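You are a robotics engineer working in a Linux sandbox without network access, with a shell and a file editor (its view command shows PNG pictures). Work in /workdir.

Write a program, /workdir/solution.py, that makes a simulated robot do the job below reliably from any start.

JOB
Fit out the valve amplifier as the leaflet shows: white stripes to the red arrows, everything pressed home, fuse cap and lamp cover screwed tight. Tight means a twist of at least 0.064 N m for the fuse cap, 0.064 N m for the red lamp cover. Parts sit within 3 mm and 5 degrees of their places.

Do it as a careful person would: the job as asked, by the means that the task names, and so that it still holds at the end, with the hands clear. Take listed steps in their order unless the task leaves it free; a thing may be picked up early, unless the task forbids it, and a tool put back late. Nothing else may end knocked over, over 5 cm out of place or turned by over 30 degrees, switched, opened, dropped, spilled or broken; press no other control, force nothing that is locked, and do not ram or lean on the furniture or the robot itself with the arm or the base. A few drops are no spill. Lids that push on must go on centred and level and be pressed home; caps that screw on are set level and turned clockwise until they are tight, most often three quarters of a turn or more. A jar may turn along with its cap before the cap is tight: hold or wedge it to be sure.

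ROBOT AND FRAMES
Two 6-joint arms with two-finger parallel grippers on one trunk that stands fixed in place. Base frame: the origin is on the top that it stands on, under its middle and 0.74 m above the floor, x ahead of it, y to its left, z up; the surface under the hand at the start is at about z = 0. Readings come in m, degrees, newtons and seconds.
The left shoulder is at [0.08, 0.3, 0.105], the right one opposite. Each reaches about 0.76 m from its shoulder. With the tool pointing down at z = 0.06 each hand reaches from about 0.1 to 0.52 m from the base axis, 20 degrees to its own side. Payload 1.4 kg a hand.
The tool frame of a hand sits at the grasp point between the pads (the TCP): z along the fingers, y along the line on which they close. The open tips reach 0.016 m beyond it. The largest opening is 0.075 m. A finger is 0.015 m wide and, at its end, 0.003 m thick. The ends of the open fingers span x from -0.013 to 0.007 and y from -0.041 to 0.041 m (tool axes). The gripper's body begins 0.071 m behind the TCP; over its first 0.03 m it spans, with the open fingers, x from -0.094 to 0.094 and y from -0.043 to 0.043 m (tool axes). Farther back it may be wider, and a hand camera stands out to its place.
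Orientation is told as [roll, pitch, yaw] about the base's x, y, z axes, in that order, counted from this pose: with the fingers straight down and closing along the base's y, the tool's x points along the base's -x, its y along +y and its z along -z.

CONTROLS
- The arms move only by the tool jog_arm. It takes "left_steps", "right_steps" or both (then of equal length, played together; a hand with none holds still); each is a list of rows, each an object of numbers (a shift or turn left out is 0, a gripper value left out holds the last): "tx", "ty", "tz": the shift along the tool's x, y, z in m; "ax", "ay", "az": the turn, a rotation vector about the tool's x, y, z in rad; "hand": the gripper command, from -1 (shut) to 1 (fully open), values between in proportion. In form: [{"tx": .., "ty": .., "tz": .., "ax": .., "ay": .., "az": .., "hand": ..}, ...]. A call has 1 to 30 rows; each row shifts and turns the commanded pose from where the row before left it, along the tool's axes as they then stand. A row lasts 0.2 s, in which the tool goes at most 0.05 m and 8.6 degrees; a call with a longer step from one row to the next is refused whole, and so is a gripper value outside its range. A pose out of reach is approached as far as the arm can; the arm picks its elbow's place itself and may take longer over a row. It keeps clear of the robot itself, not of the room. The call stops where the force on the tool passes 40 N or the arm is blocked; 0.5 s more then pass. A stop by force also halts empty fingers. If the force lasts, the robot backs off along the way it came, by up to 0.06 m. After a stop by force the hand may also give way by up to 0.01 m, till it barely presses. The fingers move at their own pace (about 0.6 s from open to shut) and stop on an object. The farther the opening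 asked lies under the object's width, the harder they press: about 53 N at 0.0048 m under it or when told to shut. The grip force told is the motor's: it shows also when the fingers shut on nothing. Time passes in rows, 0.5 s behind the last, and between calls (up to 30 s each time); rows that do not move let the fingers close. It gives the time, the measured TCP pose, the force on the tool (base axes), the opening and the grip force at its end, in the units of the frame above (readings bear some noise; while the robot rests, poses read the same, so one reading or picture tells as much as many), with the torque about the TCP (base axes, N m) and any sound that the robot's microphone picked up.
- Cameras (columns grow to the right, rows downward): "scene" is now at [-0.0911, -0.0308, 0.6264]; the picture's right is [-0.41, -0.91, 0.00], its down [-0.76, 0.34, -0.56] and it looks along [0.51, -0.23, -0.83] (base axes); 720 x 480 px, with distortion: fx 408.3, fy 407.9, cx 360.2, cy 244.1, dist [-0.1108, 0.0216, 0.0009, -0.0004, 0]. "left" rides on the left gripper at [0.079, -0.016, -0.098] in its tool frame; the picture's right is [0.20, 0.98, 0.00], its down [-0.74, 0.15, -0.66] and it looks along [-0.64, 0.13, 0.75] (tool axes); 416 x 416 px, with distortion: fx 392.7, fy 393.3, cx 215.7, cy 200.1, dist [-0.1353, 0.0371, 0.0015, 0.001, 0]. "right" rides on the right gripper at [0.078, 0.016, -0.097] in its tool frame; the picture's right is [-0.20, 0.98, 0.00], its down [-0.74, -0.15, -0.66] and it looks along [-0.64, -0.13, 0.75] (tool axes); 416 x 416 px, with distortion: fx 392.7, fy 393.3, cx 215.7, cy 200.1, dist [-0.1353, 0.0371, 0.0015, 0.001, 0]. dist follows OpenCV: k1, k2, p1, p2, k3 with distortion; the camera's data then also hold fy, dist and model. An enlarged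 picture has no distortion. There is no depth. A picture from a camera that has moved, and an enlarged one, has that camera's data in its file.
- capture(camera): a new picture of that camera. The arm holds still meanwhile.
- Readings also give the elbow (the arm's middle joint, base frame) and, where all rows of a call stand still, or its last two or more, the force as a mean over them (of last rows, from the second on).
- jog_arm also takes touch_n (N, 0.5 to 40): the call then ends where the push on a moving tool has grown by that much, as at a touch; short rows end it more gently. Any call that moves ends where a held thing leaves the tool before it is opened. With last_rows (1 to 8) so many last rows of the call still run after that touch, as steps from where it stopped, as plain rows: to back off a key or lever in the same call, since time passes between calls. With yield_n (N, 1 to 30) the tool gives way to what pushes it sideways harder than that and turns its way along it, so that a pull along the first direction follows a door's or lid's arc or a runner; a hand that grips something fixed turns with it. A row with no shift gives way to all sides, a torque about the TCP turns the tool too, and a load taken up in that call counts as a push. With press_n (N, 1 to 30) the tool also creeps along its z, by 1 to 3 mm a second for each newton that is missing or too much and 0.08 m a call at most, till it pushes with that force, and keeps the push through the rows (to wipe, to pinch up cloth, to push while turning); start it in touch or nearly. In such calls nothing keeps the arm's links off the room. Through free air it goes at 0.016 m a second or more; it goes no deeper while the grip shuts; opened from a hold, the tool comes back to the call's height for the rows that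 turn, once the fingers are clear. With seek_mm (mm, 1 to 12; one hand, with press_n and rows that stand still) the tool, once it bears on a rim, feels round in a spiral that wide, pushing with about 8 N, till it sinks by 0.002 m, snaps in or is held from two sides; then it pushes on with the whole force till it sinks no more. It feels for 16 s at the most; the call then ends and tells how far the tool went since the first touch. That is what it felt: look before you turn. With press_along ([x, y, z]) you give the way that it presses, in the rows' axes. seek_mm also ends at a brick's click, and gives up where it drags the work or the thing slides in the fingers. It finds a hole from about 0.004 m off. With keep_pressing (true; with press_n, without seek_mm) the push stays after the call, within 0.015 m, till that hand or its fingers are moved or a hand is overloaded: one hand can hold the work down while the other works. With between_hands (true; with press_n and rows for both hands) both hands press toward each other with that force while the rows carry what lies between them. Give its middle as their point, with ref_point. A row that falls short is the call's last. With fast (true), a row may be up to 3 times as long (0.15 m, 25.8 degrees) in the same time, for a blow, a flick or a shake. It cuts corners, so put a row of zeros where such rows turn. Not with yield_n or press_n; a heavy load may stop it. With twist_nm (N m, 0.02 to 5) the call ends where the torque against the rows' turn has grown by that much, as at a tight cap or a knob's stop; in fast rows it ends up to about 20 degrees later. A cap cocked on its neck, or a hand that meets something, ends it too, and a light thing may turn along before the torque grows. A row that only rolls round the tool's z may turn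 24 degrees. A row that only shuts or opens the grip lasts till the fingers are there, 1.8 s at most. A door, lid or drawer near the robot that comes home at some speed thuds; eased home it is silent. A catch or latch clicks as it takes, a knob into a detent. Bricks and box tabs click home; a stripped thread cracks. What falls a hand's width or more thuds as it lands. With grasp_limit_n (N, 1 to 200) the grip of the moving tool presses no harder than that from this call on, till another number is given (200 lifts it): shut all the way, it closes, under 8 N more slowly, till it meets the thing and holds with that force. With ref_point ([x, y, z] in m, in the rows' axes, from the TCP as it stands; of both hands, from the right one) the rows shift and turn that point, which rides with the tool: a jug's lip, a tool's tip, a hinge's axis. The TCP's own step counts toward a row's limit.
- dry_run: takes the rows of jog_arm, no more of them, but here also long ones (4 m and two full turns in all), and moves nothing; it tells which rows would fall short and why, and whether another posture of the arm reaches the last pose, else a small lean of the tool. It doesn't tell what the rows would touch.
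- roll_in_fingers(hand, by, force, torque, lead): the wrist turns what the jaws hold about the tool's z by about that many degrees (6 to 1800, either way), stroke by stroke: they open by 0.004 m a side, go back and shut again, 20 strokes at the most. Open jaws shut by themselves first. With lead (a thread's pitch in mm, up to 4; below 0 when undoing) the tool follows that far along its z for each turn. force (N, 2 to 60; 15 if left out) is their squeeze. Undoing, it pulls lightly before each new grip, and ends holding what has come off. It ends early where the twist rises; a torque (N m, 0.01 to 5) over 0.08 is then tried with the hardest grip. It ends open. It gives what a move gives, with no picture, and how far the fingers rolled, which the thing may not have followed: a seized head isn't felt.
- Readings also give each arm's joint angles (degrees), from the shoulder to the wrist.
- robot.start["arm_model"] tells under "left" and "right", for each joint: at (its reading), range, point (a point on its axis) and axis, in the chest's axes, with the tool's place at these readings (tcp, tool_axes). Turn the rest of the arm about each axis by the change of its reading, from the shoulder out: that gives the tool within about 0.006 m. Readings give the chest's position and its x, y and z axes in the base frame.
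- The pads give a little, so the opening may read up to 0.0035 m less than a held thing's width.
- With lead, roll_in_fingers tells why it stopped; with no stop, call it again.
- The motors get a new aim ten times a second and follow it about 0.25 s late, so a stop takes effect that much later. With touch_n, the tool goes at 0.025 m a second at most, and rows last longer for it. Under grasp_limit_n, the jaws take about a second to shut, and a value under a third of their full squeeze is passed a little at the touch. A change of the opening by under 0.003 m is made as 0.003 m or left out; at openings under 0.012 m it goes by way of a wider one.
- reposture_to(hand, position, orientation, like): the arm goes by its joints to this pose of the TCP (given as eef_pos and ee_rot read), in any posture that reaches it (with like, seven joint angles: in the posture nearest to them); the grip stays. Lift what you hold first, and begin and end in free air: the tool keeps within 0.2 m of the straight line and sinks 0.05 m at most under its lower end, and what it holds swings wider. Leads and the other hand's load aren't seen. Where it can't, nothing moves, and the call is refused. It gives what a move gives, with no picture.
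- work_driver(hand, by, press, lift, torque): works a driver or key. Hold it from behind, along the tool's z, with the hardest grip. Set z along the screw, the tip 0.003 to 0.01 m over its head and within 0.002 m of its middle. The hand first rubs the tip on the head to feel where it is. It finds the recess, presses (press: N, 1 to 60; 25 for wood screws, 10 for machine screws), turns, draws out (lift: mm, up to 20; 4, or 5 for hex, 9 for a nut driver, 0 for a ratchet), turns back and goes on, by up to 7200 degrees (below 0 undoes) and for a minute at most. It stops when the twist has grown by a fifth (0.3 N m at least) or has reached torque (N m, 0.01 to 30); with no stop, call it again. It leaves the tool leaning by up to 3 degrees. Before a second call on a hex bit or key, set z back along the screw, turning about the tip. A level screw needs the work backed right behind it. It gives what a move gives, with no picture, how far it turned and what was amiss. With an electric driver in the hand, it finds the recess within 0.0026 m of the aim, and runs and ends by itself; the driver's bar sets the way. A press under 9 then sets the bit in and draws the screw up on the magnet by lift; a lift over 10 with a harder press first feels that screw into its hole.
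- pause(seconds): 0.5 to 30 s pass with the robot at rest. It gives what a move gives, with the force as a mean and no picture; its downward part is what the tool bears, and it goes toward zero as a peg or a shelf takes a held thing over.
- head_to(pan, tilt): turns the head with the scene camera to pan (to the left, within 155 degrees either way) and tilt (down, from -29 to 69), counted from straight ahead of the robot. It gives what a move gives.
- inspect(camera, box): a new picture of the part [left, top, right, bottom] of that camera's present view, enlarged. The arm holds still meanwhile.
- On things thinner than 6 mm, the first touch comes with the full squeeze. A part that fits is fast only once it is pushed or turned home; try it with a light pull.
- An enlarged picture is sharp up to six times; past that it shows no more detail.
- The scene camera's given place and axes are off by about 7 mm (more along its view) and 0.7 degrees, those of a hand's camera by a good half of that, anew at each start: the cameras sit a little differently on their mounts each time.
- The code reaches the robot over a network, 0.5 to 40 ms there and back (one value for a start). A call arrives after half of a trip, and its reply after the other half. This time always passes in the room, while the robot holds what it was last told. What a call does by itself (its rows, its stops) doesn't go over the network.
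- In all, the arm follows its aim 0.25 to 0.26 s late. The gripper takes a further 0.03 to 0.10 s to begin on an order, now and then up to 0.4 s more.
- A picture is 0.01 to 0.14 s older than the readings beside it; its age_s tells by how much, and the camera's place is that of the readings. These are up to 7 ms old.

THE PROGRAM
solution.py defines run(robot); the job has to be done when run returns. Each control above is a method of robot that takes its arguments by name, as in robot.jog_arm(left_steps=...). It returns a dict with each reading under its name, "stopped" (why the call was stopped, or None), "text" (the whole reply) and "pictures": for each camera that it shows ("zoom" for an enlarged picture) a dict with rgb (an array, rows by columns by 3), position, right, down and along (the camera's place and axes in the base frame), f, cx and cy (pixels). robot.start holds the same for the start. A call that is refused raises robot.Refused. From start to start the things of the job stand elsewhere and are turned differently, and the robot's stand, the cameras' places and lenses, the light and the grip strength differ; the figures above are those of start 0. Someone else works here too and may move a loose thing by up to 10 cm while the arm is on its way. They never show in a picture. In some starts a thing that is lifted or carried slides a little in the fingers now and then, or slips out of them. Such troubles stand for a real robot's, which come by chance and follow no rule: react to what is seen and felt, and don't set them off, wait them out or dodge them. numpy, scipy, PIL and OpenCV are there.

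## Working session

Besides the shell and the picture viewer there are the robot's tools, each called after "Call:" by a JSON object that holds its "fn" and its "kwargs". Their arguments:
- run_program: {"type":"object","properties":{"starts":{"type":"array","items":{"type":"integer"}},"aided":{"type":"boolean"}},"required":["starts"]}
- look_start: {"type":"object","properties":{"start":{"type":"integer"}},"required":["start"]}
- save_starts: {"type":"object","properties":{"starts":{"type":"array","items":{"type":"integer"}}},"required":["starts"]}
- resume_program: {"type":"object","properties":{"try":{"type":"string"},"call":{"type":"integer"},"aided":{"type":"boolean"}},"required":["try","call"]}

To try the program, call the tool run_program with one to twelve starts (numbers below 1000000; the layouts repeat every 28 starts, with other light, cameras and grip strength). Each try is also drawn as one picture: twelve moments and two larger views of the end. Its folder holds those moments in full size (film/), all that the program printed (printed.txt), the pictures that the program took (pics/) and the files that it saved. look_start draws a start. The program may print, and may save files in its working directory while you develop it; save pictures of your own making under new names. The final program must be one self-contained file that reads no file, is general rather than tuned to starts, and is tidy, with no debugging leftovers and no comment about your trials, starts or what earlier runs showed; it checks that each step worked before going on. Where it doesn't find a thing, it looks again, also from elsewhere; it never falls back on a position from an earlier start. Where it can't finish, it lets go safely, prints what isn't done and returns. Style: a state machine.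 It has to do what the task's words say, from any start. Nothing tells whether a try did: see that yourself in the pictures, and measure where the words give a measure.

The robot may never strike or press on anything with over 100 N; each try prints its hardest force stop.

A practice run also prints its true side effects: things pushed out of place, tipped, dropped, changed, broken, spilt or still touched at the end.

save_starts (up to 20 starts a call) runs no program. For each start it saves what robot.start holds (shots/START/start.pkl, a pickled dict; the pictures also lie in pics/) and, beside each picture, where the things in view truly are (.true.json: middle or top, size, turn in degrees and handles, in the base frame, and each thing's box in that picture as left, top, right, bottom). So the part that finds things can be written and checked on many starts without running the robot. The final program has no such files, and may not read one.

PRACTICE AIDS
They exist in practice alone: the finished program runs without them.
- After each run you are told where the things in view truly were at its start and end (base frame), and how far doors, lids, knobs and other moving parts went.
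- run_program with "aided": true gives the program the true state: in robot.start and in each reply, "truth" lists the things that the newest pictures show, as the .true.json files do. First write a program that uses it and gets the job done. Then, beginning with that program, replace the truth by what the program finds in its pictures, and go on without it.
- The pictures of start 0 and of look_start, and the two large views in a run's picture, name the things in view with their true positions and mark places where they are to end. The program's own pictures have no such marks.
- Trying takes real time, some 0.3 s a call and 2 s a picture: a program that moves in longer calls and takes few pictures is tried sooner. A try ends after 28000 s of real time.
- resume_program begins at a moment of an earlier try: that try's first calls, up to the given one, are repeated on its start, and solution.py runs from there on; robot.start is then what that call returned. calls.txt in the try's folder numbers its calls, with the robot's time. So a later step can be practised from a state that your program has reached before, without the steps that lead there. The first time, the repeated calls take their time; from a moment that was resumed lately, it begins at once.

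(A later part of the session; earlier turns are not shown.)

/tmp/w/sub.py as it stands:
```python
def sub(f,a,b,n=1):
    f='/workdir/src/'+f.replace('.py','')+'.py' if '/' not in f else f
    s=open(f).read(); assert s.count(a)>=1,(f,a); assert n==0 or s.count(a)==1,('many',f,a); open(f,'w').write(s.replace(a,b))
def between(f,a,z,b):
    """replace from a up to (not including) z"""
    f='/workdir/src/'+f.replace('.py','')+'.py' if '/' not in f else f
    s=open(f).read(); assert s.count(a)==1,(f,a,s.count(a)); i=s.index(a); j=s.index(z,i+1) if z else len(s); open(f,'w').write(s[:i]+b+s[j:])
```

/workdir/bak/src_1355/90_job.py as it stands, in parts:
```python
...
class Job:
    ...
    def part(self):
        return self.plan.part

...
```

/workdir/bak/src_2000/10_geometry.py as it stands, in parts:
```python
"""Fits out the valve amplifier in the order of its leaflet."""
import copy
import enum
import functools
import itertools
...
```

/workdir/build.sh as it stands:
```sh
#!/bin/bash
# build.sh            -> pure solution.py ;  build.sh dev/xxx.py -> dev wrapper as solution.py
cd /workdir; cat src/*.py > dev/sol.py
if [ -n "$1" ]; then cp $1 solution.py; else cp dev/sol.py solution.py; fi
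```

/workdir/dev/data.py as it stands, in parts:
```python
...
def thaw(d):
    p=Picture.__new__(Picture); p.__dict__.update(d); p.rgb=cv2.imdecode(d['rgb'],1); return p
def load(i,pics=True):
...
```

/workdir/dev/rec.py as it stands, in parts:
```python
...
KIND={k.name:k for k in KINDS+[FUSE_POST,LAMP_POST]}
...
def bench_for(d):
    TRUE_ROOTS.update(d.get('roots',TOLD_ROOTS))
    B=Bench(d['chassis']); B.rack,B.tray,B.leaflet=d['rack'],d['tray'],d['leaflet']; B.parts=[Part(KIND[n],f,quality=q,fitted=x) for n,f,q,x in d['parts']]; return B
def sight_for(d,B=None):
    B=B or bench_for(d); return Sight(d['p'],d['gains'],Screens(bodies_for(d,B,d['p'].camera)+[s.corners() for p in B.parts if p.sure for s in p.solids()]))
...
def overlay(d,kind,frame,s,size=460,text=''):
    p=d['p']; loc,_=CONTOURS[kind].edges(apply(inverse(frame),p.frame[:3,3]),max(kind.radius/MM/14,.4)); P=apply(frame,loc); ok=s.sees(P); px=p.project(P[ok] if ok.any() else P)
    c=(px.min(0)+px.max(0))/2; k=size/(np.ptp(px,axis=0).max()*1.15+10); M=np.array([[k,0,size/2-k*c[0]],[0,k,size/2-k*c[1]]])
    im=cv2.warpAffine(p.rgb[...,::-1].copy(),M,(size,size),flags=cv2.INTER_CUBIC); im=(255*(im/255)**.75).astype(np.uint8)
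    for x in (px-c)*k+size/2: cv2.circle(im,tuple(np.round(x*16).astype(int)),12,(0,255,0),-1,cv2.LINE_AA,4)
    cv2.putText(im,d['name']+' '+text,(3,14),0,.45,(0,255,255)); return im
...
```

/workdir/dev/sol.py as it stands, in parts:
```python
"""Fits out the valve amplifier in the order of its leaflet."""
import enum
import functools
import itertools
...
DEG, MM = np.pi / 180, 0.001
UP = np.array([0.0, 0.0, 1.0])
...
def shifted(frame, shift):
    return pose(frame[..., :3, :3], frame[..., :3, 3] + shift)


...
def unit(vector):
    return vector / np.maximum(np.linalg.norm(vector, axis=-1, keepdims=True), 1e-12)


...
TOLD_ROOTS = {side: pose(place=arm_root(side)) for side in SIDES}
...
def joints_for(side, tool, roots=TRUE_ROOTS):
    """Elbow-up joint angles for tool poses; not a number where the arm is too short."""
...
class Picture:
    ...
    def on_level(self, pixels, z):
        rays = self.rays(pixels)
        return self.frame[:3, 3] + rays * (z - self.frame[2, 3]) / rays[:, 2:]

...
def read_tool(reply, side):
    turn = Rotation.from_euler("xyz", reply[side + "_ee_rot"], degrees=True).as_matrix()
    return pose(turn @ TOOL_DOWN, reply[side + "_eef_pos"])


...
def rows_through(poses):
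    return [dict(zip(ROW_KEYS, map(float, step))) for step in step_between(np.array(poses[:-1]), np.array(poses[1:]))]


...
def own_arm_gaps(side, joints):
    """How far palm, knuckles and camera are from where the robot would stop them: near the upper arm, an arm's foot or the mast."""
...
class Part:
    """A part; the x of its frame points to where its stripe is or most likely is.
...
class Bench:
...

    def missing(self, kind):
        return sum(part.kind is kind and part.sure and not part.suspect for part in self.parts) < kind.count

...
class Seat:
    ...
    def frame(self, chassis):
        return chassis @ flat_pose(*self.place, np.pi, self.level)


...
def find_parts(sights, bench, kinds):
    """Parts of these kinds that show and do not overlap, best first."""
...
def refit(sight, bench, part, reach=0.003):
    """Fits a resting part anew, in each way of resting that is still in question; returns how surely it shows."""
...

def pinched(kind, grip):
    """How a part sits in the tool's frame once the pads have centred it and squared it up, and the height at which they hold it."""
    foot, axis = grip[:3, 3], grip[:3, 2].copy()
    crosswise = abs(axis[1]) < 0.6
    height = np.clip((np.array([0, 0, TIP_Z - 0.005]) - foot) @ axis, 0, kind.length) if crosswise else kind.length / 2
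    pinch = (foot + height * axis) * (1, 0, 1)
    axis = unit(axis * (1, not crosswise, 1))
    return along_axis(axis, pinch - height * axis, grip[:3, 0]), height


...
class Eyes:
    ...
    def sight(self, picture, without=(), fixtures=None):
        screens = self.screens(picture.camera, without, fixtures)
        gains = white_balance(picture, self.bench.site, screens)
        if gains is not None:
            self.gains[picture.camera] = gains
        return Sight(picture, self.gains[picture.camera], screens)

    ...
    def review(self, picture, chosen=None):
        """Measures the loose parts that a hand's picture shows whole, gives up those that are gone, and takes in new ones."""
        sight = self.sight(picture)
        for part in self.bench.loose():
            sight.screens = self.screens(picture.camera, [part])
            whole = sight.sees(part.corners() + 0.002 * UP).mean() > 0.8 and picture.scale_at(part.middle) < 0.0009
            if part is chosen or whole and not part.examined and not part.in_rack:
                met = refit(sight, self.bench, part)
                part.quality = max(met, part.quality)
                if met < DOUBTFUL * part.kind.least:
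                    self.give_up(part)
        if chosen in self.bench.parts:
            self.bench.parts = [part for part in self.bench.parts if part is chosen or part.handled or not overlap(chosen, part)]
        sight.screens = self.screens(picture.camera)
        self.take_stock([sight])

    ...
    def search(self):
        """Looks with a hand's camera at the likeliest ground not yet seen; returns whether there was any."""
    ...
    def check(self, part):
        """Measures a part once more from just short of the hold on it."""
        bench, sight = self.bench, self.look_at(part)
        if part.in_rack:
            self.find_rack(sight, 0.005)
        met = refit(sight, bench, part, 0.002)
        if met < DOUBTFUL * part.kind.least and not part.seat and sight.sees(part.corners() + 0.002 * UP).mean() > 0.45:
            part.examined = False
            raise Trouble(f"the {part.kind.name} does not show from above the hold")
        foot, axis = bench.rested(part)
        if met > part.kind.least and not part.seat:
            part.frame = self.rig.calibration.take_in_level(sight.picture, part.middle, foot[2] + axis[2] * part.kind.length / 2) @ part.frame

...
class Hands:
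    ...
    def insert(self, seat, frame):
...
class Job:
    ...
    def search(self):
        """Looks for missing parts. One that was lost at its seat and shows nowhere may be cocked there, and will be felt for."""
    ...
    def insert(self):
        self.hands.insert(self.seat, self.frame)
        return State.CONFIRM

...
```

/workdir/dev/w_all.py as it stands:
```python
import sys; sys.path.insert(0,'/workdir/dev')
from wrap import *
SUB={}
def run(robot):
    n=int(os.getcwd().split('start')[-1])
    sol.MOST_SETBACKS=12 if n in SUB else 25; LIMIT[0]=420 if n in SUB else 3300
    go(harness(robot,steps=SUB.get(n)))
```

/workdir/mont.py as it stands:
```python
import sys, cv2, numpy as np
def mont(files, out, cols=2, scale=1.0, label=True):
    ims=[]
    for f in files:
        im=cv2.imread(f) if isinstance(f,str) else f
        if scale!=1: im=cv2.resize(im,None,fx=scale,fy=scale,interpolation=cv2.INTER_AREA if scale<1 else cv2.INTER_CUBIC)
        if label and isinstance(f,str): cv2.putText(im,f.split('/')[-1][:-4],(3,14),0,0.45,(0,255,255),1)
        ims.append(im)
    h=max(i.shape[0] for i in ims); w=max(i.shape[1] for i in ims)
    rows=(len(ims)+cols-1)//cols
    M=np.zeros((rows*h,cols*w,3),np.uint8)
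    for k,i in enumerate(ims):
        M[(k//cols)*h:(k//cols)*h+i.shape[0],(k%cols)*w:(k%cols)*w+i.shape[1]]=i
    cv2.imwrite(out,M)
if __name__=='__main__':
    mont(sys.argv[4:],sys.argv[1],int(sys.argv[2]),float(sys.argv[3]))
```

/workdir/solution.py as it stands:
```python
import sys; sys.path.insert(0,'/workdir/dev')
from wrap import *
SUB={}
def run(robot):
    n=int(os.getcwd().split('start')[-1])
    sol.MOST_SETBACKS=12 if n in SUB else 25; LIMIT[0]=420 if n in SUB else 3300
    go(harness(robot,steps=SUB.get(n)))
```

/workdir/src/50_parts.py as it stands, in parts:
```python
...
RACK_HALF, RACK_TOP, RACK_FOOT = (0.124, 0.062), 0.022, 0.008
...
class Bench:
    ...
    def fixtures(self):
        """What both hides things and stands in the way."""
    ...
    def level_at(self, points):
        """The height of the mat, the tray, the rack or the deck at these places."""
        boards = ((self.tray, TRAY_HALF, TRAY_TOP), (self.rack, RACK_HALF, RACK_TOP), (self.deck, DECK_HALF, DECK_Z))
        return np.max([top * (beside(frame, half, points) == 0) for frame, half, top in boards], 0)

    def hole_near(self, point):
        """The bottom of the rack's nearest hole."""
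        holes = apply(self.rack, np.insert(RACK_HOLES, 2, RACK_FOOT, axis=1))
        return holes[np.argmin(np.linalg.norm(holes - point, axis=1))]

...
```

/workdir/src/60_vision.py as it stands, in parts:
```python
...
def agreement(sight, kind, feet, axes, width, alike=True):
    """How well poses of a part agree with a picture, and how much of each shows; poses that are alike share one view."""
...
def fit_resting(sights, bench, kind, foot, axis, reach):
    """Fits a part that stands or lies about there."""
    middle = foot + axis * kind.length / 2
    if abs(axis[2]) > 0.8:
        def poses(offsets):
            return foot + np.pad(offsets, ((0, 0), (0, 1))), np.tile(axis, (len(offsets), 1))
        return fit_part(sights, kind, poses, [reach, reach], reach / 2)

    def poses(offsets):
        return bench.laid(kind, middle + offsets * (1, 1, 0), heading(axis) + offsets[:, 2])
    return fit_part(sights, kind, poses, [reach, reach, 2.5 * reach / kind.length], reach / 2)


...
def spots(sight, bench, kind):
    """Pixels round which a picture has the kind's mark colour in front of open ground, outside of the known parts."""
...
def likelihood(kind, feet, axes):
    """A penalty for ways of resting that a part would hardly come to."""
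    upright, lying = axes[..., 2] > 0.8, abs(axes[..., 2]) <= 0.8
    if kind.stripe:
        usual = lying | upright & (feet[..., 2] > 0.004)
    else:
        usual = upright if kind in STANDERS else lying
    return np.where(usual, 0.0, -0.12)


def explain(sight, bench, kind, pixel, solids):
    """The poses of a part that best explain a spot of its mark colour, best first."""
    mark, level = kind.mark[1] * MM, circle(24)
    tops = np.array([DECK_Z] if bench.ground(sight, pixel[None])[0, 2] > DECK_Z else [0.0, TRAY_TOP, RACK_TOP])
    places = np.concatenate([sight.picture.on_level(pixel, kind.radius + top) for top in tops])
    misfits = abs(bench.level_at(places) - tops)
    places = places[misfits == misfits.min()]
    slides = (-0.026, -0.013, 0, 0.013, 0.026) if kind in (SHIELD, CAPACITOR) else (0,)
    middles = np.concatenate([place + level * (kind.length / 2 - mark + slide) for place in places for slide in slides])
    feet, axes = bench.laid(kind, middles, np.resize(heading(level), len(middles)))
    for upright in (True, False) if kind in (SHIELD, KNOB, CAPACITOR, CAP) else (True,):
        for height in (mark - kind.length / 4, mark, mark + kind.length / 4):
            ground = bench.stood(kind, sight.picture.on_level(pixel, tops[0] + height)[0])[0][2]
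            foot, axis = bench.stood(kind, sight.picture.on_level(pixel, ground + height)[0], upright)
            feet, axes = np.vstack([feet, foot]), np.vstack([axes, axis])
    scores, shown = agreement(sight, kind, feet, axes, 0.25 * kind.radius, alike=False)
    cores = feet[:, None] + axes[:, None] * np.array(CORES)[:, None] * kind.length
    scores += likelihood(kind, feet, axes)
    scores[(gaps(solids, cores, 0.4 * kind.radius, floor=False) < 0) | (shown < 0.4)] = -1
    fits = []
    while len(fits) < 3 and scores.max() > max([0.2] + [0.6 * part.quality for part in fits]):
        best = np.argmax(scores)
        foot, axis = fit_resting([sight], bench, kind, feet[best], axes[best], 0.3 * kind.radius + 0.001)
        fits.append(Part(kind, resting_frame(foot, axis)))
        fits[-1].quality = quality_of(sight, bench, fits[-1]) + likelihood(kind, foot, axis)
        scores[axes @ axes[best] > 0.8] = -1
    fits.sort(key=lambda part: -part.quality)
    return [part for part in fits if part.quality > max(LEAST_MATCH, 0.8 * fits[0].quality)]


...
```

```bash
cd /tmp/w; cat > e1.py <<'EOF'
from sub import *
sub('50_parts','''    def missing(self, kind):''','''    def without(self, part):
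        bench = copy.copy(self)
        bench.parts = [other for other in self.parts if other is not part]
        return bench

    def missing(self, kind):''')
sub('10_geometry','import enum\n','import copy\nimport enum\n')
sub('65_edges','''def pinched(kind, grip):''','''def seek_near(sight, bench, part, reach=0.003):
    """The same; but a loose part that shows poorly so is sought round there in all ways of resting."""
    met = refit(sight, bench, part, reach)
    if met < part.kind.least + 0.05 and not part.seat:
        for other in find_parts([sight], bench.without(part), [part.kind]):
            if np.linalg.norm(other.middle - part.middle) < 0.04 and other.quality > max(met + 0.1, part.kind.least):
                part.frame, part.oriented, part.stripe_seen, part.no_stripe = other.frame, other.oriented, other.stripe_seen, other.no_stripe
                return other.quality
    return met


def pinched(kind, grip):''')
sub('80_eyes','''                met = refit(sight, self.bench, part)
''','''                met = (seek_near if part is chosen else refit)(sight, self.bench, part)
''')
sub('80_eyes','met = refit(sight, bench, part, 0.002)','met = seek_near(sight, bench, part, 0.002)')
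EOF
python e1.py; cd /workdir; ./build.sh dev/w_all.py; cat dev/data.py | head -30
cat > /tmp/w/n1.py <<'EOF'
import sys,time,re; sys.path.insert(0,'/workdir/dev')
from rec import *
import sol
np.set_printoptions(precision=1,suppress=True,linewidth=200)
for run in sorted(glob.glob('/workdir/runs/'+sys.argv[1])):
    if not os.path.exists(run+'/log.txt'): continue
    low={}
    for l in open(run+'/log.txt'):
        m=re.search(r'check #(\d+) q ([\d.]+)',l)
        if m and float(m[2])<.6: low[int(m[1])]=float(m[2])
    for n,q in low.items():
        f=run+'/m/%03d.pkl'%n
        if not os.path.exists(f): continue
        d=pickle.load(open(f,'rb')); k=KIND[d['kind']]
        if q>=k.least+.05: continue
        d['p']=thaw(d['pic']); B=bench_for(d); s=sight_for(d,B); part=Part(k,d['frame'].copy(),quality=.6,handled=True); t=time.time()
        found=[o for o in find_parts([s],B,[k]) if np.linalg.norm(o.middle-part.middle)<.04]
        tr=d['truth']; e=lambda p:'-' if tr is None else '%.1f'%(1000*np.linalg.norm(p.middle-tr[0]))
        print(run.split('/')[-1],n,k.name,'q',q,'tilt %.0f'%(np.arccos(part.frame[2,2])/DEG),'err',e(part),'true tilt',tr and tr[2],'|',[('%.2f'%o.quality,'tilt %.0f'%(np.arccos(o.frame[2,2])/DEG),e(o),'TAKE' if o.quality>max(q+.1,k.least) else '') for o in found],'%.1fs'%(time.time()-t),flush=True)
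EOF
export OMP_NUM_THREADS=1 OPENBLAS_NUM_THREADS=1; (python /tmp/w/n1.py '042*' > /tmp/w/n1a.txt 2>&1 &  python /tmp/w/n1.py '040*' > /tmp/w/n1b.txt 2>&1; wait); cat /tmp/w/n1a.txt /tmp/w/n1b.txt
```

```text
import sys,glob,pickle,time,warnings; sys.path.insert(0,'/workdir/dev'); sys.path.insert(0,'/workdir'); warnings.simplefilter('ignore')
from sol import *
from mont import mont
np.set_printoptions(precision=1,suppress=True,linewidth=200)
def thaw(d):
    p=Picture.__new__(Picture); p.__dict__.update(d); p.rgb=cv2.imdecode(d['rgb'],1); return p
def load(i,pics=True):
    f=[f for n in (14,15,16,17) for f in glob.glob(f'/workdir/runs/0{n}_start{i}/rec.pkl')][-1]
    D=pickle.load(open(f,'rb')); T={}
    for r in D['rec']:
        if pics: r['p']=thaw(r['pic'])
        for t in r['truth']:
            if 'centre' in t and not any(u['name']==t['name'] and np.linalg.norm(np.subtract(u['centre'],t['centre']))<.01 for u in T.values()): T[len(T)]=t
    D['truth']=list(T.values()); D['chassis']=D['rec'][-1]['chassis']; D['start']=pickle.load(open(f'/workdir/shots/{i}/start.pkl','rb'))
    return D
def true_chassis(D):
    t=[t for t in D['truth'] if t['name']=='amplifier chassis']
    if t: return flat_pose(*t[0]['centre'][:2],(t[0]['yaw']+90)*DEG)@pose(place=(-.0045,.002,0))
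    return flat_pose(.3405,-.278,0)
def truths(D):
    G=D['chassis']@inverse(true_chassis(D)); out=[]
    for t in D['truth']:
        t=dict(t); t['c']=apply(G,t['centre']); t['y']=t.get('yaw',0)*DEG+heading(G[:3,0]); out.append(t)
    return out
def draw(im,p,pts,col=(0,255,0),closed=True,k=1):
    px=p.project(pts)
    if px.min()>-3000: cv2.polylines(im,[np.round((px*k+(k-1)/2)*16).astype(np.int32)],closed,col,1,cv2.LINE_AA,4)
def bgr(p,k=1): return cv2.resize(p.rgb[...,::-1].copy(),None,fx=k,fy=k,interpolation=cv2.INTER_CUBIC)
def bodies_for(r,bench,cam,fx=True):
    b=[s.corners() for s in bench.fixtures()] if fx else [s.corners() for s in bench.fixtures()[:10]]
Traceback (most recent call last):
  File "/tmp/w/n1.py", line 6, in <module>
    if not os.path.exists(run+'/log.txt'): continue
           ^^
NameError: name 'os' is not defined. Did you forget to import 'os'?
Traceback (most recent call last):
  File "/tmp/w/n1.py", line 6, in <module>
    if not os.path.exists(run+'/log.txt'): continue
           ^^
NameError: name 'os' is not defined. Did you forget to import 'os'?
```

```bash
cd /workdir; sed -i 's/^import sys,time,re;/import sys,time,re,os;/' /tmp/w/n1.py
export OMP_NUM_THREADS=1 OPENBLAS_NUM_THREADS=1; (python /tmp/w/n1.py '042*' > /tmp/w/n1a.txt 2>&1 &  python /tmp/w/n1.py '040*' > /tmp/w/n1b.txt 2>&1; wait); cat /tmp/w/n1a.txt /tmp/w/n1b.txt | sed 's/_start/_/; s/true tilt/tt/' | cut -c1-170
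```

```text
042_37 2 tall valve q 0.43 tilt 91 err - tt None | [] 0.5s
042_37 24 tall valve q 0.42 tilt 90 err - tt None | [('0.42', 'tilt 90', '-', '')] 1.2s
042_37 29 tall valve q 0.43 tilt 90 err - tt None | [('0.43', 'tilt 90', '-', '')] 0.6s
042_46 1 tall valve q 0.41 tilt 90 err - tt None | [('0.41', 'tilt 90', '-', '')] 1.6s
042_46 2 tall valve q 0.43 tilt 90 err - tt None | [] 0.1s
042_46 9 tall valve q 0.42 tilt 90 err - tt None | [('0.45', 'tilt 90', '-', '')] 1.0s
042_46 10 tall valve q 0.39 tilt 90 err - tt None | [] 0.0s
042_46 64 short valve q 0.43 tilt 90 err - tt None | [('0.34', 'tilt 91', '-', '')] 1.1s
042_46 183 cream knob q 0.0 tilt 2 err - tt None | [] 1.9s
042_56 10 tall valve q 0.46 tilt 91 err - tt None | [] 0.0s
042_56 24 tall valve q 0.41 tilt 91 err - tt None | [('0.41', 'tilt 91', '-', '')] 1.4s
042_56 28 tall valve q 0.41 tilt 90 err - tt None | [('0.41', 'tilt 90', '-', '')] 1.4s
042_56 99 valve shield q 0.04 tilt 90 err - tt None | [] 1.2s
042_56 162 red lamp cover q 0.44 tilt 0 err - tt None | [('0.85', 'tilt 95', '-', 'TAKE')] 1.6s
042_56 163 red lamp cover q 0.22 tilt 0 err - tt None | [('0.70', 'tilt 95', '-', 'TAKE')] 0.5s
042_56 164 red lamp cover q 0.44 tilt 0 err - tt None | [('0.81', 'tilt 95', '-', 'TAKE')] 0.3s
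042_56 165 red lamp cover q 0.3 tilt 0 err - tt None | [] 1.0s
042_56 166 red lamp cover q 0.39 tilt 1 err - tt None | [('0.90', 'tilt 95', '-', 'TAKE')] 0.4s
042_56 167 red lamp cover q 0.26 tilt 1 err - tt None | [('0.79', 'tilt 95', '-', 'TAKE')] 0.4s
042_56 169 red lamp cover q 0.28 tilt 1 err - tt None | [('0.95', 'tilt 95', '-', 'TAKE')] 0.4s
042_56 171 red lamp cover q 0.24 tilt 0 err - tt None | [('0.79', 'tilt 95', '-', 'TAKE')] 0.4s
042_57 11 tall valve q 0.37 tilt 91 err - tt None | [] 0.0s
042_57 31 tall valve q 0.43 tilt 90 err - tt None | [('0.43', 'tilt 90', '-', '')] 0.9s
042_57 32 tall valve q 0.37 tilt 90 err - tt None | [] 0.0s
042_57 45 rectifier valve q 0.43 tilt 86 err - tt None | [('0.44', 'tilt 86', '-', '')] 0.8s
042_57 46 rectifier valve q 0.4 tilt 85 err - tt None | [] 0.0s
042_57 108 short valve q 0.46 tilt 92 err - tt None | [('0.44', 'tilt 92', '-', '')] 0.5s
042_57 185 fuse cap q 0.22 tilt 0 err - tt None | [('0.74', 'tilt 0', '-', 'TAKE')] 2.3s
042_57 196 red lamp cover q 0.56 tilt 95 err - tt None | [('0.55', 'tilt 95', '-', '')] 0.4s
042_58 7 tall valve q 0.39 tilt 90 err - tt None | [('0.39', 'tilt 89', '-', '')] 0.4s
042_58 10 tall valve q 0.43 tilt 88 err - tt None | [('0.43', 'tilt 90', '-', '')] 1.0s
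042_58 11 tall valve q 0.34 tilt 91 err - tt None | [] 0.0s
042_58 77 short valve q 0.44 tilt 0 err - tt None | [('0.44', 'tilt 0', '-', '')] 0.2s
042_58 126 valve shield q 0.49 tilt 90 err - tt None | [('0.50', 'tilt 90', '-', '')] 2.0s
042_58 149 red lamp cover q 0.49 tilt 94 err - tt None | [('0.50', 'tilt 94', '-', '')] 0.4s
042_60 14 tall valve q 0.41 tilt 90 err - tt None | [('0.40', 'tilt 89', '-', '')] 1.0s
042_60 15 tall valve q 0.41 tilt 90 err - tt None | [('0.41', 'tilt 90', '-', '')] 1.0s
042_60 16 tall valve q 0.41 tilt 90 err - tt None | [('0.36', 'tilt 89', '-', '')] 0.6s
042_60 17 tall valve q 0.42 tilt 90 err - tt None | [('0.41', 'tilt 90', '-', '')] 1.5s
042_60 19 tall valve q 0.41 tilt 90 err - tt None | [('0.41', 'tilt 90', '-', '')] 1.0s
042_60 20 tall valve q 0.44 tilt 89 err - tt None | [('0.43', 'tilt 89', '-', '')] 0.5s
042_60 22 tall valve q 0.4 tilt 90 err - tt None | [('0.40', 'tilt 90', '-', '')] 1.0s
042_60 23 tall valve q 0.46 tilt 90 err - tt None | [] 0.1s
042_62 17 tall valve q 0.45 tilt 92 err - tt None | [] 0.0s
042_62 67 short valve q 0.42 tilt 0 err - tt None | [('0.41', 'tilt 0', '-', '')] 0.2s
042_62 71 short valve q 0.44 tilt 0 err - tt None | [('0.43', 'tilt 0', '-', '')] 0.2s
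042_62 82 short valve q 0.45 tilt 1 err - tt None | [('0.45', 'tilt 1', '-', '')] 0.3s
042_62 118 short valve q 0.43 tilt 90 err - tt None | [] 0.1s
042_62 121 short valve q 0.25 tilt 91 err - tt None | [('0.49', 'tilt 92', '-', 'TAKE')] 0.5s
042_62 123 short valve q 0.46 tilt 92 err - tt None | [] 0.1s
042_62 138 short valve q 0.45 tilt 0 err - tt None | [('0.46', 'tilt 0', '-', '')] 0.2s
042_63 8 tall valve q 0.42 tilt 89 err - tt None | [('0.42', 'tilt 89', '-', '')] 1.0s
042_63 9 tall valve q 0.37 tilt 91 err - tt None | [] 0.0s
042_63 10 tall valve q 0.41 tilt 89 err - tt None | [] 0.4s
042_63 98 valve shield q 0.12 tilt 90 err - tt None | [] 0.0s
042_64 6 tall valve q 0.37 tilt 90 err - tt None | [] 0.0s
042_64 18 tall valve q 0.37 tilt 90 err - tt None | [] 0.0s
042_64 29 rectifier valve q 0.04 tilt 86 err - tt None | [('0.59', 'tilt 85', '-', 'TAKE')] 0.4s
042_64 43 rectifier valve q 0.11 tilt 86 err - tt None | [] 0.5s
042_64 44 rectifier valve q 0.05 tilt 86 err - tt None | [] 0.4s
042_66 9 tall valve q 0.46 tilt 90 err - tt None | [('0.47', 'tilt 90', '-', '')] 1.1s
042_66 14 tall valve q 0.43 tilt 89 err - tt None | [('0.44', 'tilt 89', '-', '')] 0.5s
042_66 24 tall valve q 0.43 tilt 91 err - tt None | [] 0.1s
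042_66 49 blue capacitor q 0.17 tilt 89 err - tt None | [] 0.9s
042_66 65 blue capacitor q 0.04 tilt 89 err - tt None | [] 0.6s
042_66 103 short valve q 0.43 tilt 91 err - tt None | [('0.41', 'tilt 91', '-', '')] 0.4s
040_31 5 tall valve q 0.46 tilt 90 err 0.8 tt 90 | [('0.47', 'tilt 90', '0.6', '')] 0.7s
040_31 26 tall valve q 0.43 tilt 90 err 1.4 tt 90 | [('0.41', 'tilt 90', '2.0', '')] 1.3s
040_31 70 tall valve q 0.42 tilt 90 err 1.0 tt 90 | [('0.32', 'tilt 90', '2.0', '')] 0.7s
040_31 75 tall valve q 0.41 tilt 90 err 1.1 tt 90 | [] 0.1s
040_31 130 short valve q 0.44 tilt 90 err 2.3 tt 91 | [] 0.6s
040_31 135 short valve q 0.46 tilt 91 err 4.5 tt 91 | [('0.48', 'tilt 91', '4.7', '')] 0.5s
040_31 223 fuse cap q 0.28 tilt 90 err 94.5 tt 27 | [] 0.0s
040_31 224 fuse cap q 0.29 tilt 1 err 24.4 tt 27 | [] 0.0s
040_31 243 fuse cap q 0.49 tilt 89 err 92.5 tt 27 | [] 0.0s
040_31 244 fuse cap q 0.35 tilt 89 err 92.5 tt 27 | [] 0.0s
040_31 245 fuse cap q 0.49 tilt 90 err 100.3 tt 27 | [] 0.0s
040_31 246 fuse cap q 0.23 tilt 90 err 100.3 tt 27 | [] 0.0s
040_31 247 fuse cap q 0.33 tilt 90 err 100.3 tt 27 | [] 0.0s
040_33 11 tall valve q 0.42 tilt 91 err - tt None | [] 0.3s
040_33 37 tall valve q 0.45 tilt 92 err - tt None | [] 0.1s
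040_33 58 rectifier valve q 0.46 tilt 86 err - tt None | [] 0.0s
040_33 155 valve shield q 0.53 tilt 89 err - tt None | [('0.55', 'tilt 89', '-', '')] 1.6s
040_37 1 tall valve q 0.43 tilt 89 err - tt None | [('0.45', 'tilt 90', '-', '')] 1.5s
040_37 2 tall valve q 0.46 tilt 92 err - tt None | [('0.36', 'tilt 91', '-', '')] 0.4s
040_37 14 tall valve q 0.35 tilt 92 err - tt None | [] 0.5s
040_37 18 tall valve q 0.45 tilt 90 err - tt None | [] 0.1s
040_37 86 short valve q 0.44 tilt 92 err - tt None | [] 0.0s
040_37 270 cream knob q 0.48 tilt 1 err - tt None | [('0.74', 'tilt 23', '-', 'TAKE')] 2.5s
040_37 271 cream knob q 0.28 tilt 1 err - tt None | [('0.84', 'tilt 22', '-', 'TAKE')] 0.8s
040_37 288 cream knob q 0.36 tilt 1 err - tt None | [('0.78', 'tilt 24', '-', 'TAKE')] 0.5s
040_37 293 cream knob q 0.35 tilt 0 err - tt None | [('0.80', 'tilt 23', '-', 'TAKE')] 0.4s
040_37 294 cream knob q 0.35 tilt 0 err - tt None | [('0.82', 'tilt 23', '-', 'TAKE')] 0.5s
040_37 295 cream knob q 0.36 tilt 1 err - tt None | [('0.75', 'tilt 24', '-', 'TAKE')] 0.7s
040_37 296 cream knob q 0.43 tilt 180 err - tt None | [('0.74', 'tilt 23', '-', 'TAKE')] 0.5s
040_37 297 cream knob q 0.34 tilt 180 err - tt None | [('0.89', 'tilt 22', '-', 'TAKE')] 0.5s
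040_37 298 cream knob q 0.38 tilt 180 err - tt None | [('0.74', 'tilt 23', '-', 'TAKE')] 0.5s
040_37 299 cream knob q 0.32 tilt 3 err - tt None | [('0.73', 'tilt 22', '-', 'TAKE')] 0.5s
040_39 1 cream knob q 0.39 tilt 180 err - tt None | [('0.40', 'tilt 95', '-', '')] 1.0s
040_39 2 cream knob q 0.4 tilt 180 err - tt None | [('0.40', 'tilt 179', '-', '')] 1.1s
040_39 10 tall valve q 0.39 tilt 92 err - tt None | [] 0.0s
040_39 11 tall valve q 0.43 tilt 90 err - tt None | [('0.42', 'tilt 90', '-', '')] 2.5s
040_39 12 tall valve q 0.4 tilt 92 err - tt None | [] 0.1s
040_39 26 tall valve q 0.4 tilt 90 err - tt None | [('0.42', 'tilt 90', '-', '')] 0.5s
040_39 27 tall valve q 0.44 tilt 91 err - tt None | [] 0.0s
040_39 41 rectifier valve q 0.26 tilt 86 err - tt None | [] 0.0s
040_39 42 rectifier valve q 0.46 tilt 87 err - tt None | [('0.47', 'tilt 87', '-', '')] 0.8s
040_39 43 rectifier valve q 0.32 tilt 85 err - tt None | [] 0.3s
040_39 44 rectifier valve q 0.34 tilt 87 err - tt None | [] 0.1s
040_39 272 red lamp cover q 0.53 tilt 94 err - tt None | [] 1.9s
040_40 2 tall valve q 0.36 tilt 90 err - tt None | [] 0.0s
040_40 3 tall valve q 0.42 tilt 90 err - tt None | [] 0.0s
040_40 4 tall valve q 0.4 tilt 90 err - tt None | [] 0.0s
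040_40 5 tall valve q 0.4 tilt 90 err - tt None | [] 0.0s
040_40 9 tall valve q 0.46 tilt 0 err - tt None | [('0.47', 'tilt 0', '-', '')] 1.1s
040_40 19 tall valve q 0.35 tilt 89 err - tt None | [('0.36', 'tilt 89', '-', '')] 0.5s
040_40 20 tall valve q 0.32 tilt 90 err - tt None | [] 0.0s
040_40 33 rectifier valve q 0.42 tilt 85 err - tt None | [] 0.0s
040_40 36 rectifier valve q 0.46 tilt 86 err - tt None | [('0.46', 'tilt 86', '-', '')] 0.5s
040_40 41 rectifier valve q 0.37 tilt 1 err - tt None | [] 0.0s
040_40 55 blue capacitor q 0.42 tilt 90 err - tt None | [('0.44', 'tilt 90', '-', '')] 1.6s
040_40 81 short valve q 0.44 tilt 91 err - tt None | [] 0.0s
040_40 101 short valve q 0.44 tilt 91 err - tt None | [('0.46', 'tilt 91', '-', '')] 0.6s
040_40 141 valve shield q 0.51 tilt 90 err - tt None | [('0.52', 'tilt 90', '-', '')] 2.2s
040_43 1 tall valve q 0.38 tilt 89 err - tt None | [('0.38', 'tilt 89', '-', '')] 1.0s
040_43 2 tall valve q 0.37 tilt 91 err - tt None | [] 0.1s
040_43 7 tall valve q 0.45 tilt 2 err - tt None | [] 0.0s
040_43 16 tall valve q 0.43 tilt 89 err - tt None | [('0.43', 'tilt 89', '-', '')] 0.9s
040_43 17 tall valve q 0.38 tilt 92 err - tt None | [] 0.0s
040_43 21 tall valve q 0.39 tilt 89 err - tt None | [('0.39', 'tilt 89', '-', '')] 0.5s
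040_43 22 tall valve q 0.33 tilt 90 err - tt None | [] 0.0s
040_43 25 tall valve q 0.44 tilt 3 err - tt None | [('0.42', 'tilt 1', '-', '')] 0.2s
040_43 26 tall valve q 0.42 tilt 1 err - tt None | [('0.42', 'tilt 2', '-', '')] 0.2s
040_43 59 blue capacitor q 0.13 tilt 90 err - tt None | [('0.31', 'tilt 90', '-', '')] 0.6s
040_43 60 blue capacitor q 0.43 tilt 90 err - tt None | [('0.42', 'tilt 90', '-', '')] 0.6s
040_43 85 short valve q 0.45 tilt 90 err - tt None | [('0.43', 'tilt 90', '-', '')] 0.5s
040_43 88 short valve q 0.45 tilt 92 err - tt None | [('0.47', 'tilt 92', '-', '')] 0.5s
040_43 180 cream knob q 0.01 tilt 0 err - tt None | [] 0.0s
040_43 187 cream knob q 0.01 tilt 0 err - tt None | [] 0.3s
040_46 5 tall valve q 0.44 tilt 90 err - tt None | [('0.44', 'tilt 90', '-', '')] 1.0s
040_46 16 tall valve q 0.33 tilt 90 err - tt None | [('0.38', 'tilt 90', '-', '')] 1.6s
040_46 17 tall valve q 0.4 tilt 90 err - tt None | [('0.42', 'tilt 90', '-', '')] 1.3s
040_46 30 tall valve q 0.42 tilt 90 err - tt None | [('0.37', 'tilt 90', '-', '')] 0.4s
040_46 38 tall valve q 0.4 tilt 1 err - tt None | [('0.40', 'tilt 1', '-', '')] 0.2s
040_46 87 short valve q 0.38 tilt 91 err - tt None | [('0.34', 'tilt 91', '-', '')] 0.3s
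040_46 128 valve shield q 0.52 tilt 1 err - tt None | [] 1.7s
040_50 1 tall valve q 0.46 tilt 90 err - tt None | [('0.47', 'tilt 90', '-', '')] 0.8s
040_50 2 tall valve q 0.39 tilt 91 err - tt None | [] 0.0s
040_50 3 tall valve q 0.36 tilt 89 err - tt None | [] 0.0s
040_50 10 tall valve q 0.46 tilt 0 err - tt None | [] 1.0s
040_50 12 tall valve q 0.44 tilt 0 err - tt None | [('0.44', 'tilt 0', '-', '')] 0.4s
040_50 25 tall valve q 0.45 tilt 90 err - tt None | [('0.44', 'tilt 90', '-', '')] 0.8s
040_50 26 tall valve q 0.38 tilt 90 err - tt None | [('0.39', 'tilt 90', '-', '')] 1.0s
040_50 29 tall valve q 0.43 tilt 89 err - tt None | [('0.43', 'tilt 89', '-', '')] 0.8s
040_50 30 tall valve q 0.39 tilt 91 err - tt None | [('0.30', 'tilt 89', '-', '')] 0.3s
040_50 44 rectifier valve q 0.45 tilt 85 err - tt None | [('0.45', 'tilt 85', '-', '')] 0.7s
040_50 96 short valve q 0.44 tilt 91 err - tt None | [('0.43', 'tilt 91', '-', '')] 0.4s
040_50 99 short valve q 0.41 tilt 91 err - tt None | [('0.41', 'tilt 90', '-', '')] 0.4s
040_50 100 short valve q 0.45 tilt 91 err - tt None | [('0.45', 'tilt 91', '-', '')] 0.4s
040_50 107 short valve q 0.46 tilt 91 err - tt None | [('0.48', 'tilt 91', '-', '')] 0.4s
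040_50 111 short valve q 0.44 tilt 91 err - tt None | [('0.45', 'tilt 91', '-', '')] 0.4s
040_50 112 short valve q 0.45 tilt 92 err - tt None | [('0.43', 'tilt 91', '-', '')] 0.4s
040_50 118 short valve q 0.46 tilt 1 err - tt None | [('0.46', 'tilt 1', '-', '')] 0.2s
040_50 139 short valve q 0.45 tilt 91 err - tt None | [('0.43', 'tilt 90', '-', '')] 0.4s
040_50 143 short valve q 0.4 tilt 91 err - tt None | [('0.39', 'tilt 91', '-', '')] 0.4s
040_50 144 short valve q 0.43 tilt 92 err - tt None | [('0.37', 'tilt 91', '-', '')] 0.4s
040_50 147 short valve q 0.44 tilt 1 err - tt None | [('0.41', 'tilt 1', '-', '')] 0.2s
040_50 215 fuse cap q 0.32 tilt 0 err - tt None | [] 0.0s
040_50 242 cream knob q 0.57 tilt 1 err - tt None | [('0.56', 'tilt 1', '-', '')] 0.4s
```

```bash
cd /workdir; rm -f /tmp/a.png; python mont.py /tmp/a.png 4 0.45 runs/042_start64/m/04[2-9].jpg; grep -n -A42 '#42 ' runs/042_start64/log.txt | grep -v 'hover miss\|twist\|search cpu' | cut -c1-190
```

```text
176: 394    inhand #42 q 0.62 reg 8 stripe 0 d [-0.6 -0.8 -0.3] [-0.2  0.  -0. ] foot [-10.4 335.5  36.2] 
177- 394    rack left n 1 False el 5 d [0. 0.] -0.0 cam moved [0. 0. 0.] [0. 0. 0.]
179- 403    push 4.0 foot [-13.9 333.    8.6] F [1.7 3.4 5.4]
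180- 404    slide [-0.9 -0.5  0. ] -> True foot [-10.4 334.5   9.2] aim [ -6.7 333.9   8. ]
181- 406    ! jog_arm stopped in row 2 (left hand): the held thing left the tool; the commanded pose is now the measured one
182- 406 TROUBLE in set_down : the left arm has stopped: stopped in row 2 (left hand): the held thing left the tool; the commanded pose is now the measured one
183- 406    GIVE UP rectifier valve [ -9.5 334.2  65.1]
184- 409 recover cpu 0.0 
196- 459    GIVE UP cream knob [-156.  -150.9    8.4]
202- 470 choose cpu 0.1 
203- 474 check_chassis cpu 0.2 
204- 483    rack scene n 5 True el 53 d [-1.3 -7.3] 0.6 cam moved [0.5 0.2 0.7] [ 0. -0. -0.]
205- 483 survey cpu 6.2 [] unseen 798
207- 483 choose cpu 0.6 === rectifier valve at [ 27.4 343.5  40.1] stands 0 may_seat 1 cost 4.8 left
208- 491    check #43 q 0.11 moved [0. 0. 0.] stripe 0 or 1 
209- 491    GIVE UP rectifier valve [ 27.4 343.5  40.1]
210- 491 TROUBLE in approach : no rectifier valve shows where it was expected
211- 491 recover cpu 0.0 
```

View /tmp/a.png

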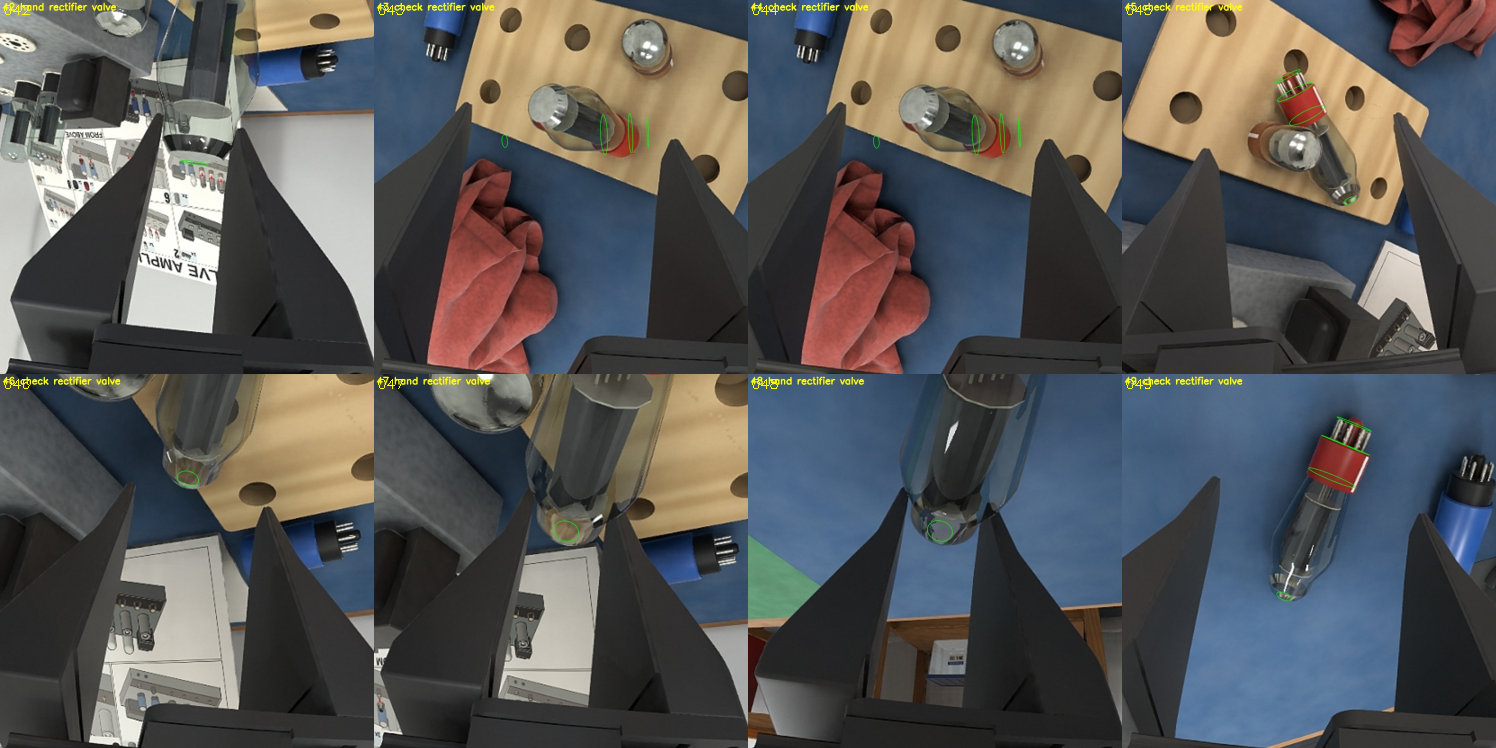

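```bash
cd /tmp/w; cat > e2.py <<'EOF'
from sub import *
sub('60_vision','''    """Fits a part that stands or lies about there."""
    middle = foot + axis * kind.length / 2
    if abs(axis[2]) > 0.8:
        def poses(offsets):
            return foot + np.pad(offsets, ((0, 0), (0, 1))), np.tile(axis, (len(offsets), 1))
''','''    """Fits a part that stands, leans or lies about there."""
    middle, leans = foot + axis * kind.length / 2, abs(axis[2]) < 0.99
    if abs(axis[2]) > 0.8:
        def poses(offsets):
            shifts = np.pad(offsets, ((0, 0), (0, 1)))
            return foot + shifts * (not leans), unit(axis + shifts * leans * 2 / kind.length)
''')
sub('60_vision','''    return np.where(usual, 0.0, -0.12)''','''    return np.where(usual, -0.04 * (upright & (axes[..., 2] < 0.99)), -0.12)''')
sub('60_vision','''    scores, shown = agreement(sight, kind, feet, axes, 0.25 * kind.radius, alike=False)
''','''    if kind.stripe and bench.level_at(foot) == RACK_TOP:
        hole = bench.hole_near(sight.picture.on_level(pixel, RACK_FOOT + mark)[0])
        feet, axes = np.vstack([feet, np.tile(hole, (len(level), 1))]), np.vstack([axes, unit(UP + 0.3 * level)])
    scores, shown = agreement(sight, kind, feet, axes, 0.25 * kind.radius, alike=False)
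''')
EOF
python e2.py; cd /workdir; ./build.sh dev/w_all.py; cat > /tmp/w/n2.py <<'EOF'
import sys; sys.path.insert(0,'/workdir/dev')
from rec import *
ims=[]
for n in (43,44,45):
    d=pickle.load(open('/workdir/runs/042_start64/m/%03d.pkl'%n,'rb')); d['p']=thaw(d['pic']); d['name']=str(n); k=KIND[d['kind']]; B=bench_for(d); s=sight_for(d,B)
    for px in spots(s,B,k):
        for o in explain(s,B,k,px,B.fixtures()): print(n,px,'explain %.2f'%o.quality,o.frame[:3,3]*1000,o.frame[:3,2]*100)
    for o in find_parts([s],B,[k]):
        print(n,'%.2f'%o.quality,o.frame[:3,3]*1000,o.frame[:3,2]*100,'hole',B.hole_near(o.frame[:3,3])*1000,np.linalg.norm(o.middle-Part(k,d['frame']).middle)); ims.append(overlay(d,k,o.frame,s))
if ims: cv2.imwrite('/tmp/a.png',np.hstack(ims))
EOF
rm -f /tmp/a.png; python /tmp/w/n2.py; grep -n 'TALL =\|RECTIFIER =\|SHORT =\|CAPACITOR =\|SHIELD =' -A3 src/50_parts.py | cut -c1-200
```

```text
43 [282. 160.] explain 0.32 [332.7 354.7   8. ] [31.9 -9.  94.3]
43 0.58 [328.8 356.4   9. ] [ 31.6 -10.6  94.3] hole [332.7 354.7   8. ] 0.03160433418588524
44 [277. 163.] explain 0.33 [332.7 354.7   8. ] [32.  -8.7 94.3]
44 0.60 [328.9 357.    8.9] [ 31.7 -10.5  94.3] hole [332.7 354.7   8. ] 0.031321668080155934
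45 [201. 120.] explain 0.37 [322.5 337.   35.6] [ 75.9 -64.8   7. ]
45 0.47 [321.8 340.1  34.9] [ 78.4 -61.8   5.4] hole [332.7 354.7   8. ] 0.00017570680952732685
47:TALL = valve("tall valve", 2, "black", 33, [(37, 16), (90, 16), (97, 12), (100, 5)], (43, 81, 10.5), (52, 66, 80))
48:RECTIFIER = valve("rectifier valve", 1, "red", 36, [(78, 19), (96, 13), (106, 12.5), (112, 5)], (47, 92, 9.5), (26, 76, 103))
49:SHORT = valve("short valve", 3, "brown", 33, [(35, 13.6), (67, 13.6), (73, 10), (76, 4)], (43, 58, 9.5), (25, 46, 58))
50:CAPACITOR = Kind("blue capacitor", 2, [(0, 10), (13.9, 10), (14, 14.2), (27.9, 14.2), (28, 17), (80, 17), (82, 15)],
51-                 [(2, 0, None), (2, 9.8, None), (14, 9.8, None), (14, 14.2, "black"), (28, 14.2, "black"), (28, 16, "blue"),
52-                  (29, 17, "blue"), (80, 17, "blue"), (82, 15, "blue"), (82, 13.5, "blue"), (82, 0, "metal")], ("blue", 55),
53-                 (42, 56, 70), (16, 26))
54:SHIELD = Kind("valve shield", 3, [(0, 17.5), (68, 17.2), (70, 15.5)],
55-              [(68, 0, None), (68, 16.3, "grey"), (0, 16.5, "inside"), (0, 17.5, "steel"), (68, 17.2, "steel"), (70, 15.5, "steel"),
56-               (70, 7.5, "steel"), (70, 0, "inside")], ("pale", 35), (22, 40, 56))
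57-KNOB = Kind("cream knob", 4, [(0, 11.5), (2.9, 11.5), (3, 9.6), (17, 8.3)],
```

```bash
cd /workdir; awk '$1>=215 && $1<=262' runs/042_start60/log.txt | grep -v 'hover miss\|twist\|search cpu' | cut -c1-330 | head -40; awk '$2>=225 && $2<=250' runs/042_start60/calls.txt
```

```text
 218    check #15 q 0.41 moved [ 0.3  0.1 -1. ] stripe 0 or 1 
 220    check #16 q 0.41 moved [ 0.8 -0.2  0.2] stripe 0 or 1 
 223    check #17 q 0.42 moved [-0.9  1.3 -2.8] stripe 0 or 1 
 225    check #18 q 0.51 moved [ 1.2 -0.8  2. ] stripe 0 or 1 
 225    level 0.4 -> [-0.  -0.  -0.2]
 227    check #19 q 0.41 moved [-0.7 -0.1 -1.6] stripe 0 or 1 
 229    check #20 q 0.44 moved [0.7 0.4 0.6] stripe 0 or 1 
 229    level -0.5 -> [0.  0.  0.2]
 229 TROUBLE in approach : no hold on the tall valve stays good
 229 recover cpu 0.0 
 229 choose cpu 0.6 === tall valve at [-97.4 396.2  15.7] stands 0 may_seat 1 cost 4.7 left
 232    check #21 q 0.48 moved [-0.  -0.9 -0.4] stripe 0 or 1 
 235    check #22 q 0.40 moved [-1.5  0.5 -0.6] stripe 0 or 1 
 238    check #23 q 0.46 moved [ 1.  -0.2  2.7] stripe 0 or 1 
 238    level 0.8 -> [ 0.   0.  -0.3]
 238 approach cpu 2.0 
 241    take w 29.8 miss [-0.   0.   0.3] F [0.2 0.2 0.9] toolz [ 48.8 -13.  -86.3] lean 120
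 242    ! jog_arm left hand out of reach, approached as far as the arm can: row 2 (row 2: the arm would meet the robot's body; short by 0.004 m and 0.0 degrees)
 242      rows [[-8, -27, 148, 32, 79, -19]]
 242 TROUBLE in grasp : reposture_to was refused: it found no way there; nothing moved
 246    ! jog_arm left hand out of reach, approached as far as the arm can: row 2 (row 2: the arm would meet the robot's body; short by 0.012 m and 0.0 degrees)
 246      rows [[-7, -27, 148, 32, 79, -20]]
 247 TROUBLE in recover : a pose is out of the left arm's reach
 248    ! jog_arm left hand out of reach, approached as far as the arm can: row 1 (row 1: the arm would meet the robot's body; short by 0.009 m and 0.0 degrees)
 248      rows [[-7, -29, 146, 35, 79, -20]]
 248 TROUBLE in recover : reposture_to was refused: it found no way there; nothing moved
 249    ! jog_arm left hand out of reach, approached as far as the arm can: row 1 (row 1: the arm would meet the robot's body; short by 0.011 m and 0.0 degrees)
 249      rows [[-7, -29, 146, 35, 79, -20]]
 249 TROUBLE in recover : reposture_to was refused: it found no way there; nothing moved
 251    ! jog_arm left hand out of reach, approached as far as the arm can: row 1 (row 1: the arm would meet the robot's body; short by 0.012 m and 0.0 degrees)
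 251      rows [[-7, -29, 145, 35, 79, -20]]
 251 TROUBLE in recover : reposture_to was refused: it found no way there; nothing moved
 252    ! jog_arm left hand out of reach, approached as far as the arm can: row 1 (row 1: the arm would meet the robot's body; short by 0.012 m and 0.0 degrees)
 252      rows [[-7, -29, 145, 35, 79, -20]]
 252 TROUBLE in recover : reposture_to was refused: it found no way there; nothing moved
 254    ! jog_arm left hand out of reach, approached as far as the arm can: row 1 (row 1: the arm would meet the robot's body; short by 0.012 m and 0.0 degrees)
 254      rows [[-7, -29, 145, 35, 79, -20]]
 254 TROUBLE in recover : reposture_to was refused: it found no way there; nothing moved
 255    ! jog_arm left hand out of reach, approached as far as the arm can: row 1 (row 1: the arm would meet the robot's body; short by 0.012 m and 0.0 degrees)
 255      rows [[-7, -29, 145, 35, 79, -20]]
145 226.7 s jog_arm
146 226.7 s capture
147 228.8 s jog_arm
148 228.8 s capture
149 232.1 s jog_arm
150 232.1 s capture
151 234.7 s jog_arm
152 234.7 s capture
153 238.0 s jog_arm
154 238.0 s capture
155 239.0 s jog_arm
156 240.2 s jog_arm
157 241.1 s jog_arm
158 242.0 s jog_arm
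159 243.1 s jog_arm
160 244.1 s jog_arm
161 244.9 s jog_arm
162 245.9 s jog_arm
163 246.6 s reposture_to
164 247.3 s jog_arm
165 248.0 s jog_arm
166 248.7 s jog_arm
167 249.4 s jog_arm
```

```bash
cd /workdir; cat > dev/p_near.py <<'EOF'
import sys; sys.path.insert(0,'/workdir/dev')
from sol import *
def run(robot):
    f=open('log.txt','w')
    def L(*a): print(*a,file=f,flush=True)
    r=robot.start; T=read_tool(r,'left'); L(r['text'][:900])
    def probe():
        for w in [(0,0,1),(0,0,-1),(1,0,0),(-1,0,0),(0,1,0),(0,-1,0),(1,0,1),(-1,0,1),(0,1,1),(0,-1,1),(0,0,0.01)]:
            s=0.03*unit(np.array(w,float)) if max(map(abs,w))>.5 else 0.0005*UP
            P=[shifted(T,s*k/6) for k in range(7)]
            t=robot.dry_run(left_steps=rows_through(P))['text']
            L(w,'own',np.round(own_arm_gaps('left',joints_for('left',np.array(P[::2]),TOLD_ROOTS))*1000,1),t[:420].replace('\n',' | '))
    probe()
    r=robot.jog_arm(left_steps=[{'hand':0.2}]); L('opened',r['left_width'])
    probe()
EOF
./build.sh dev/p_near.py
```

```text
(no output)
```

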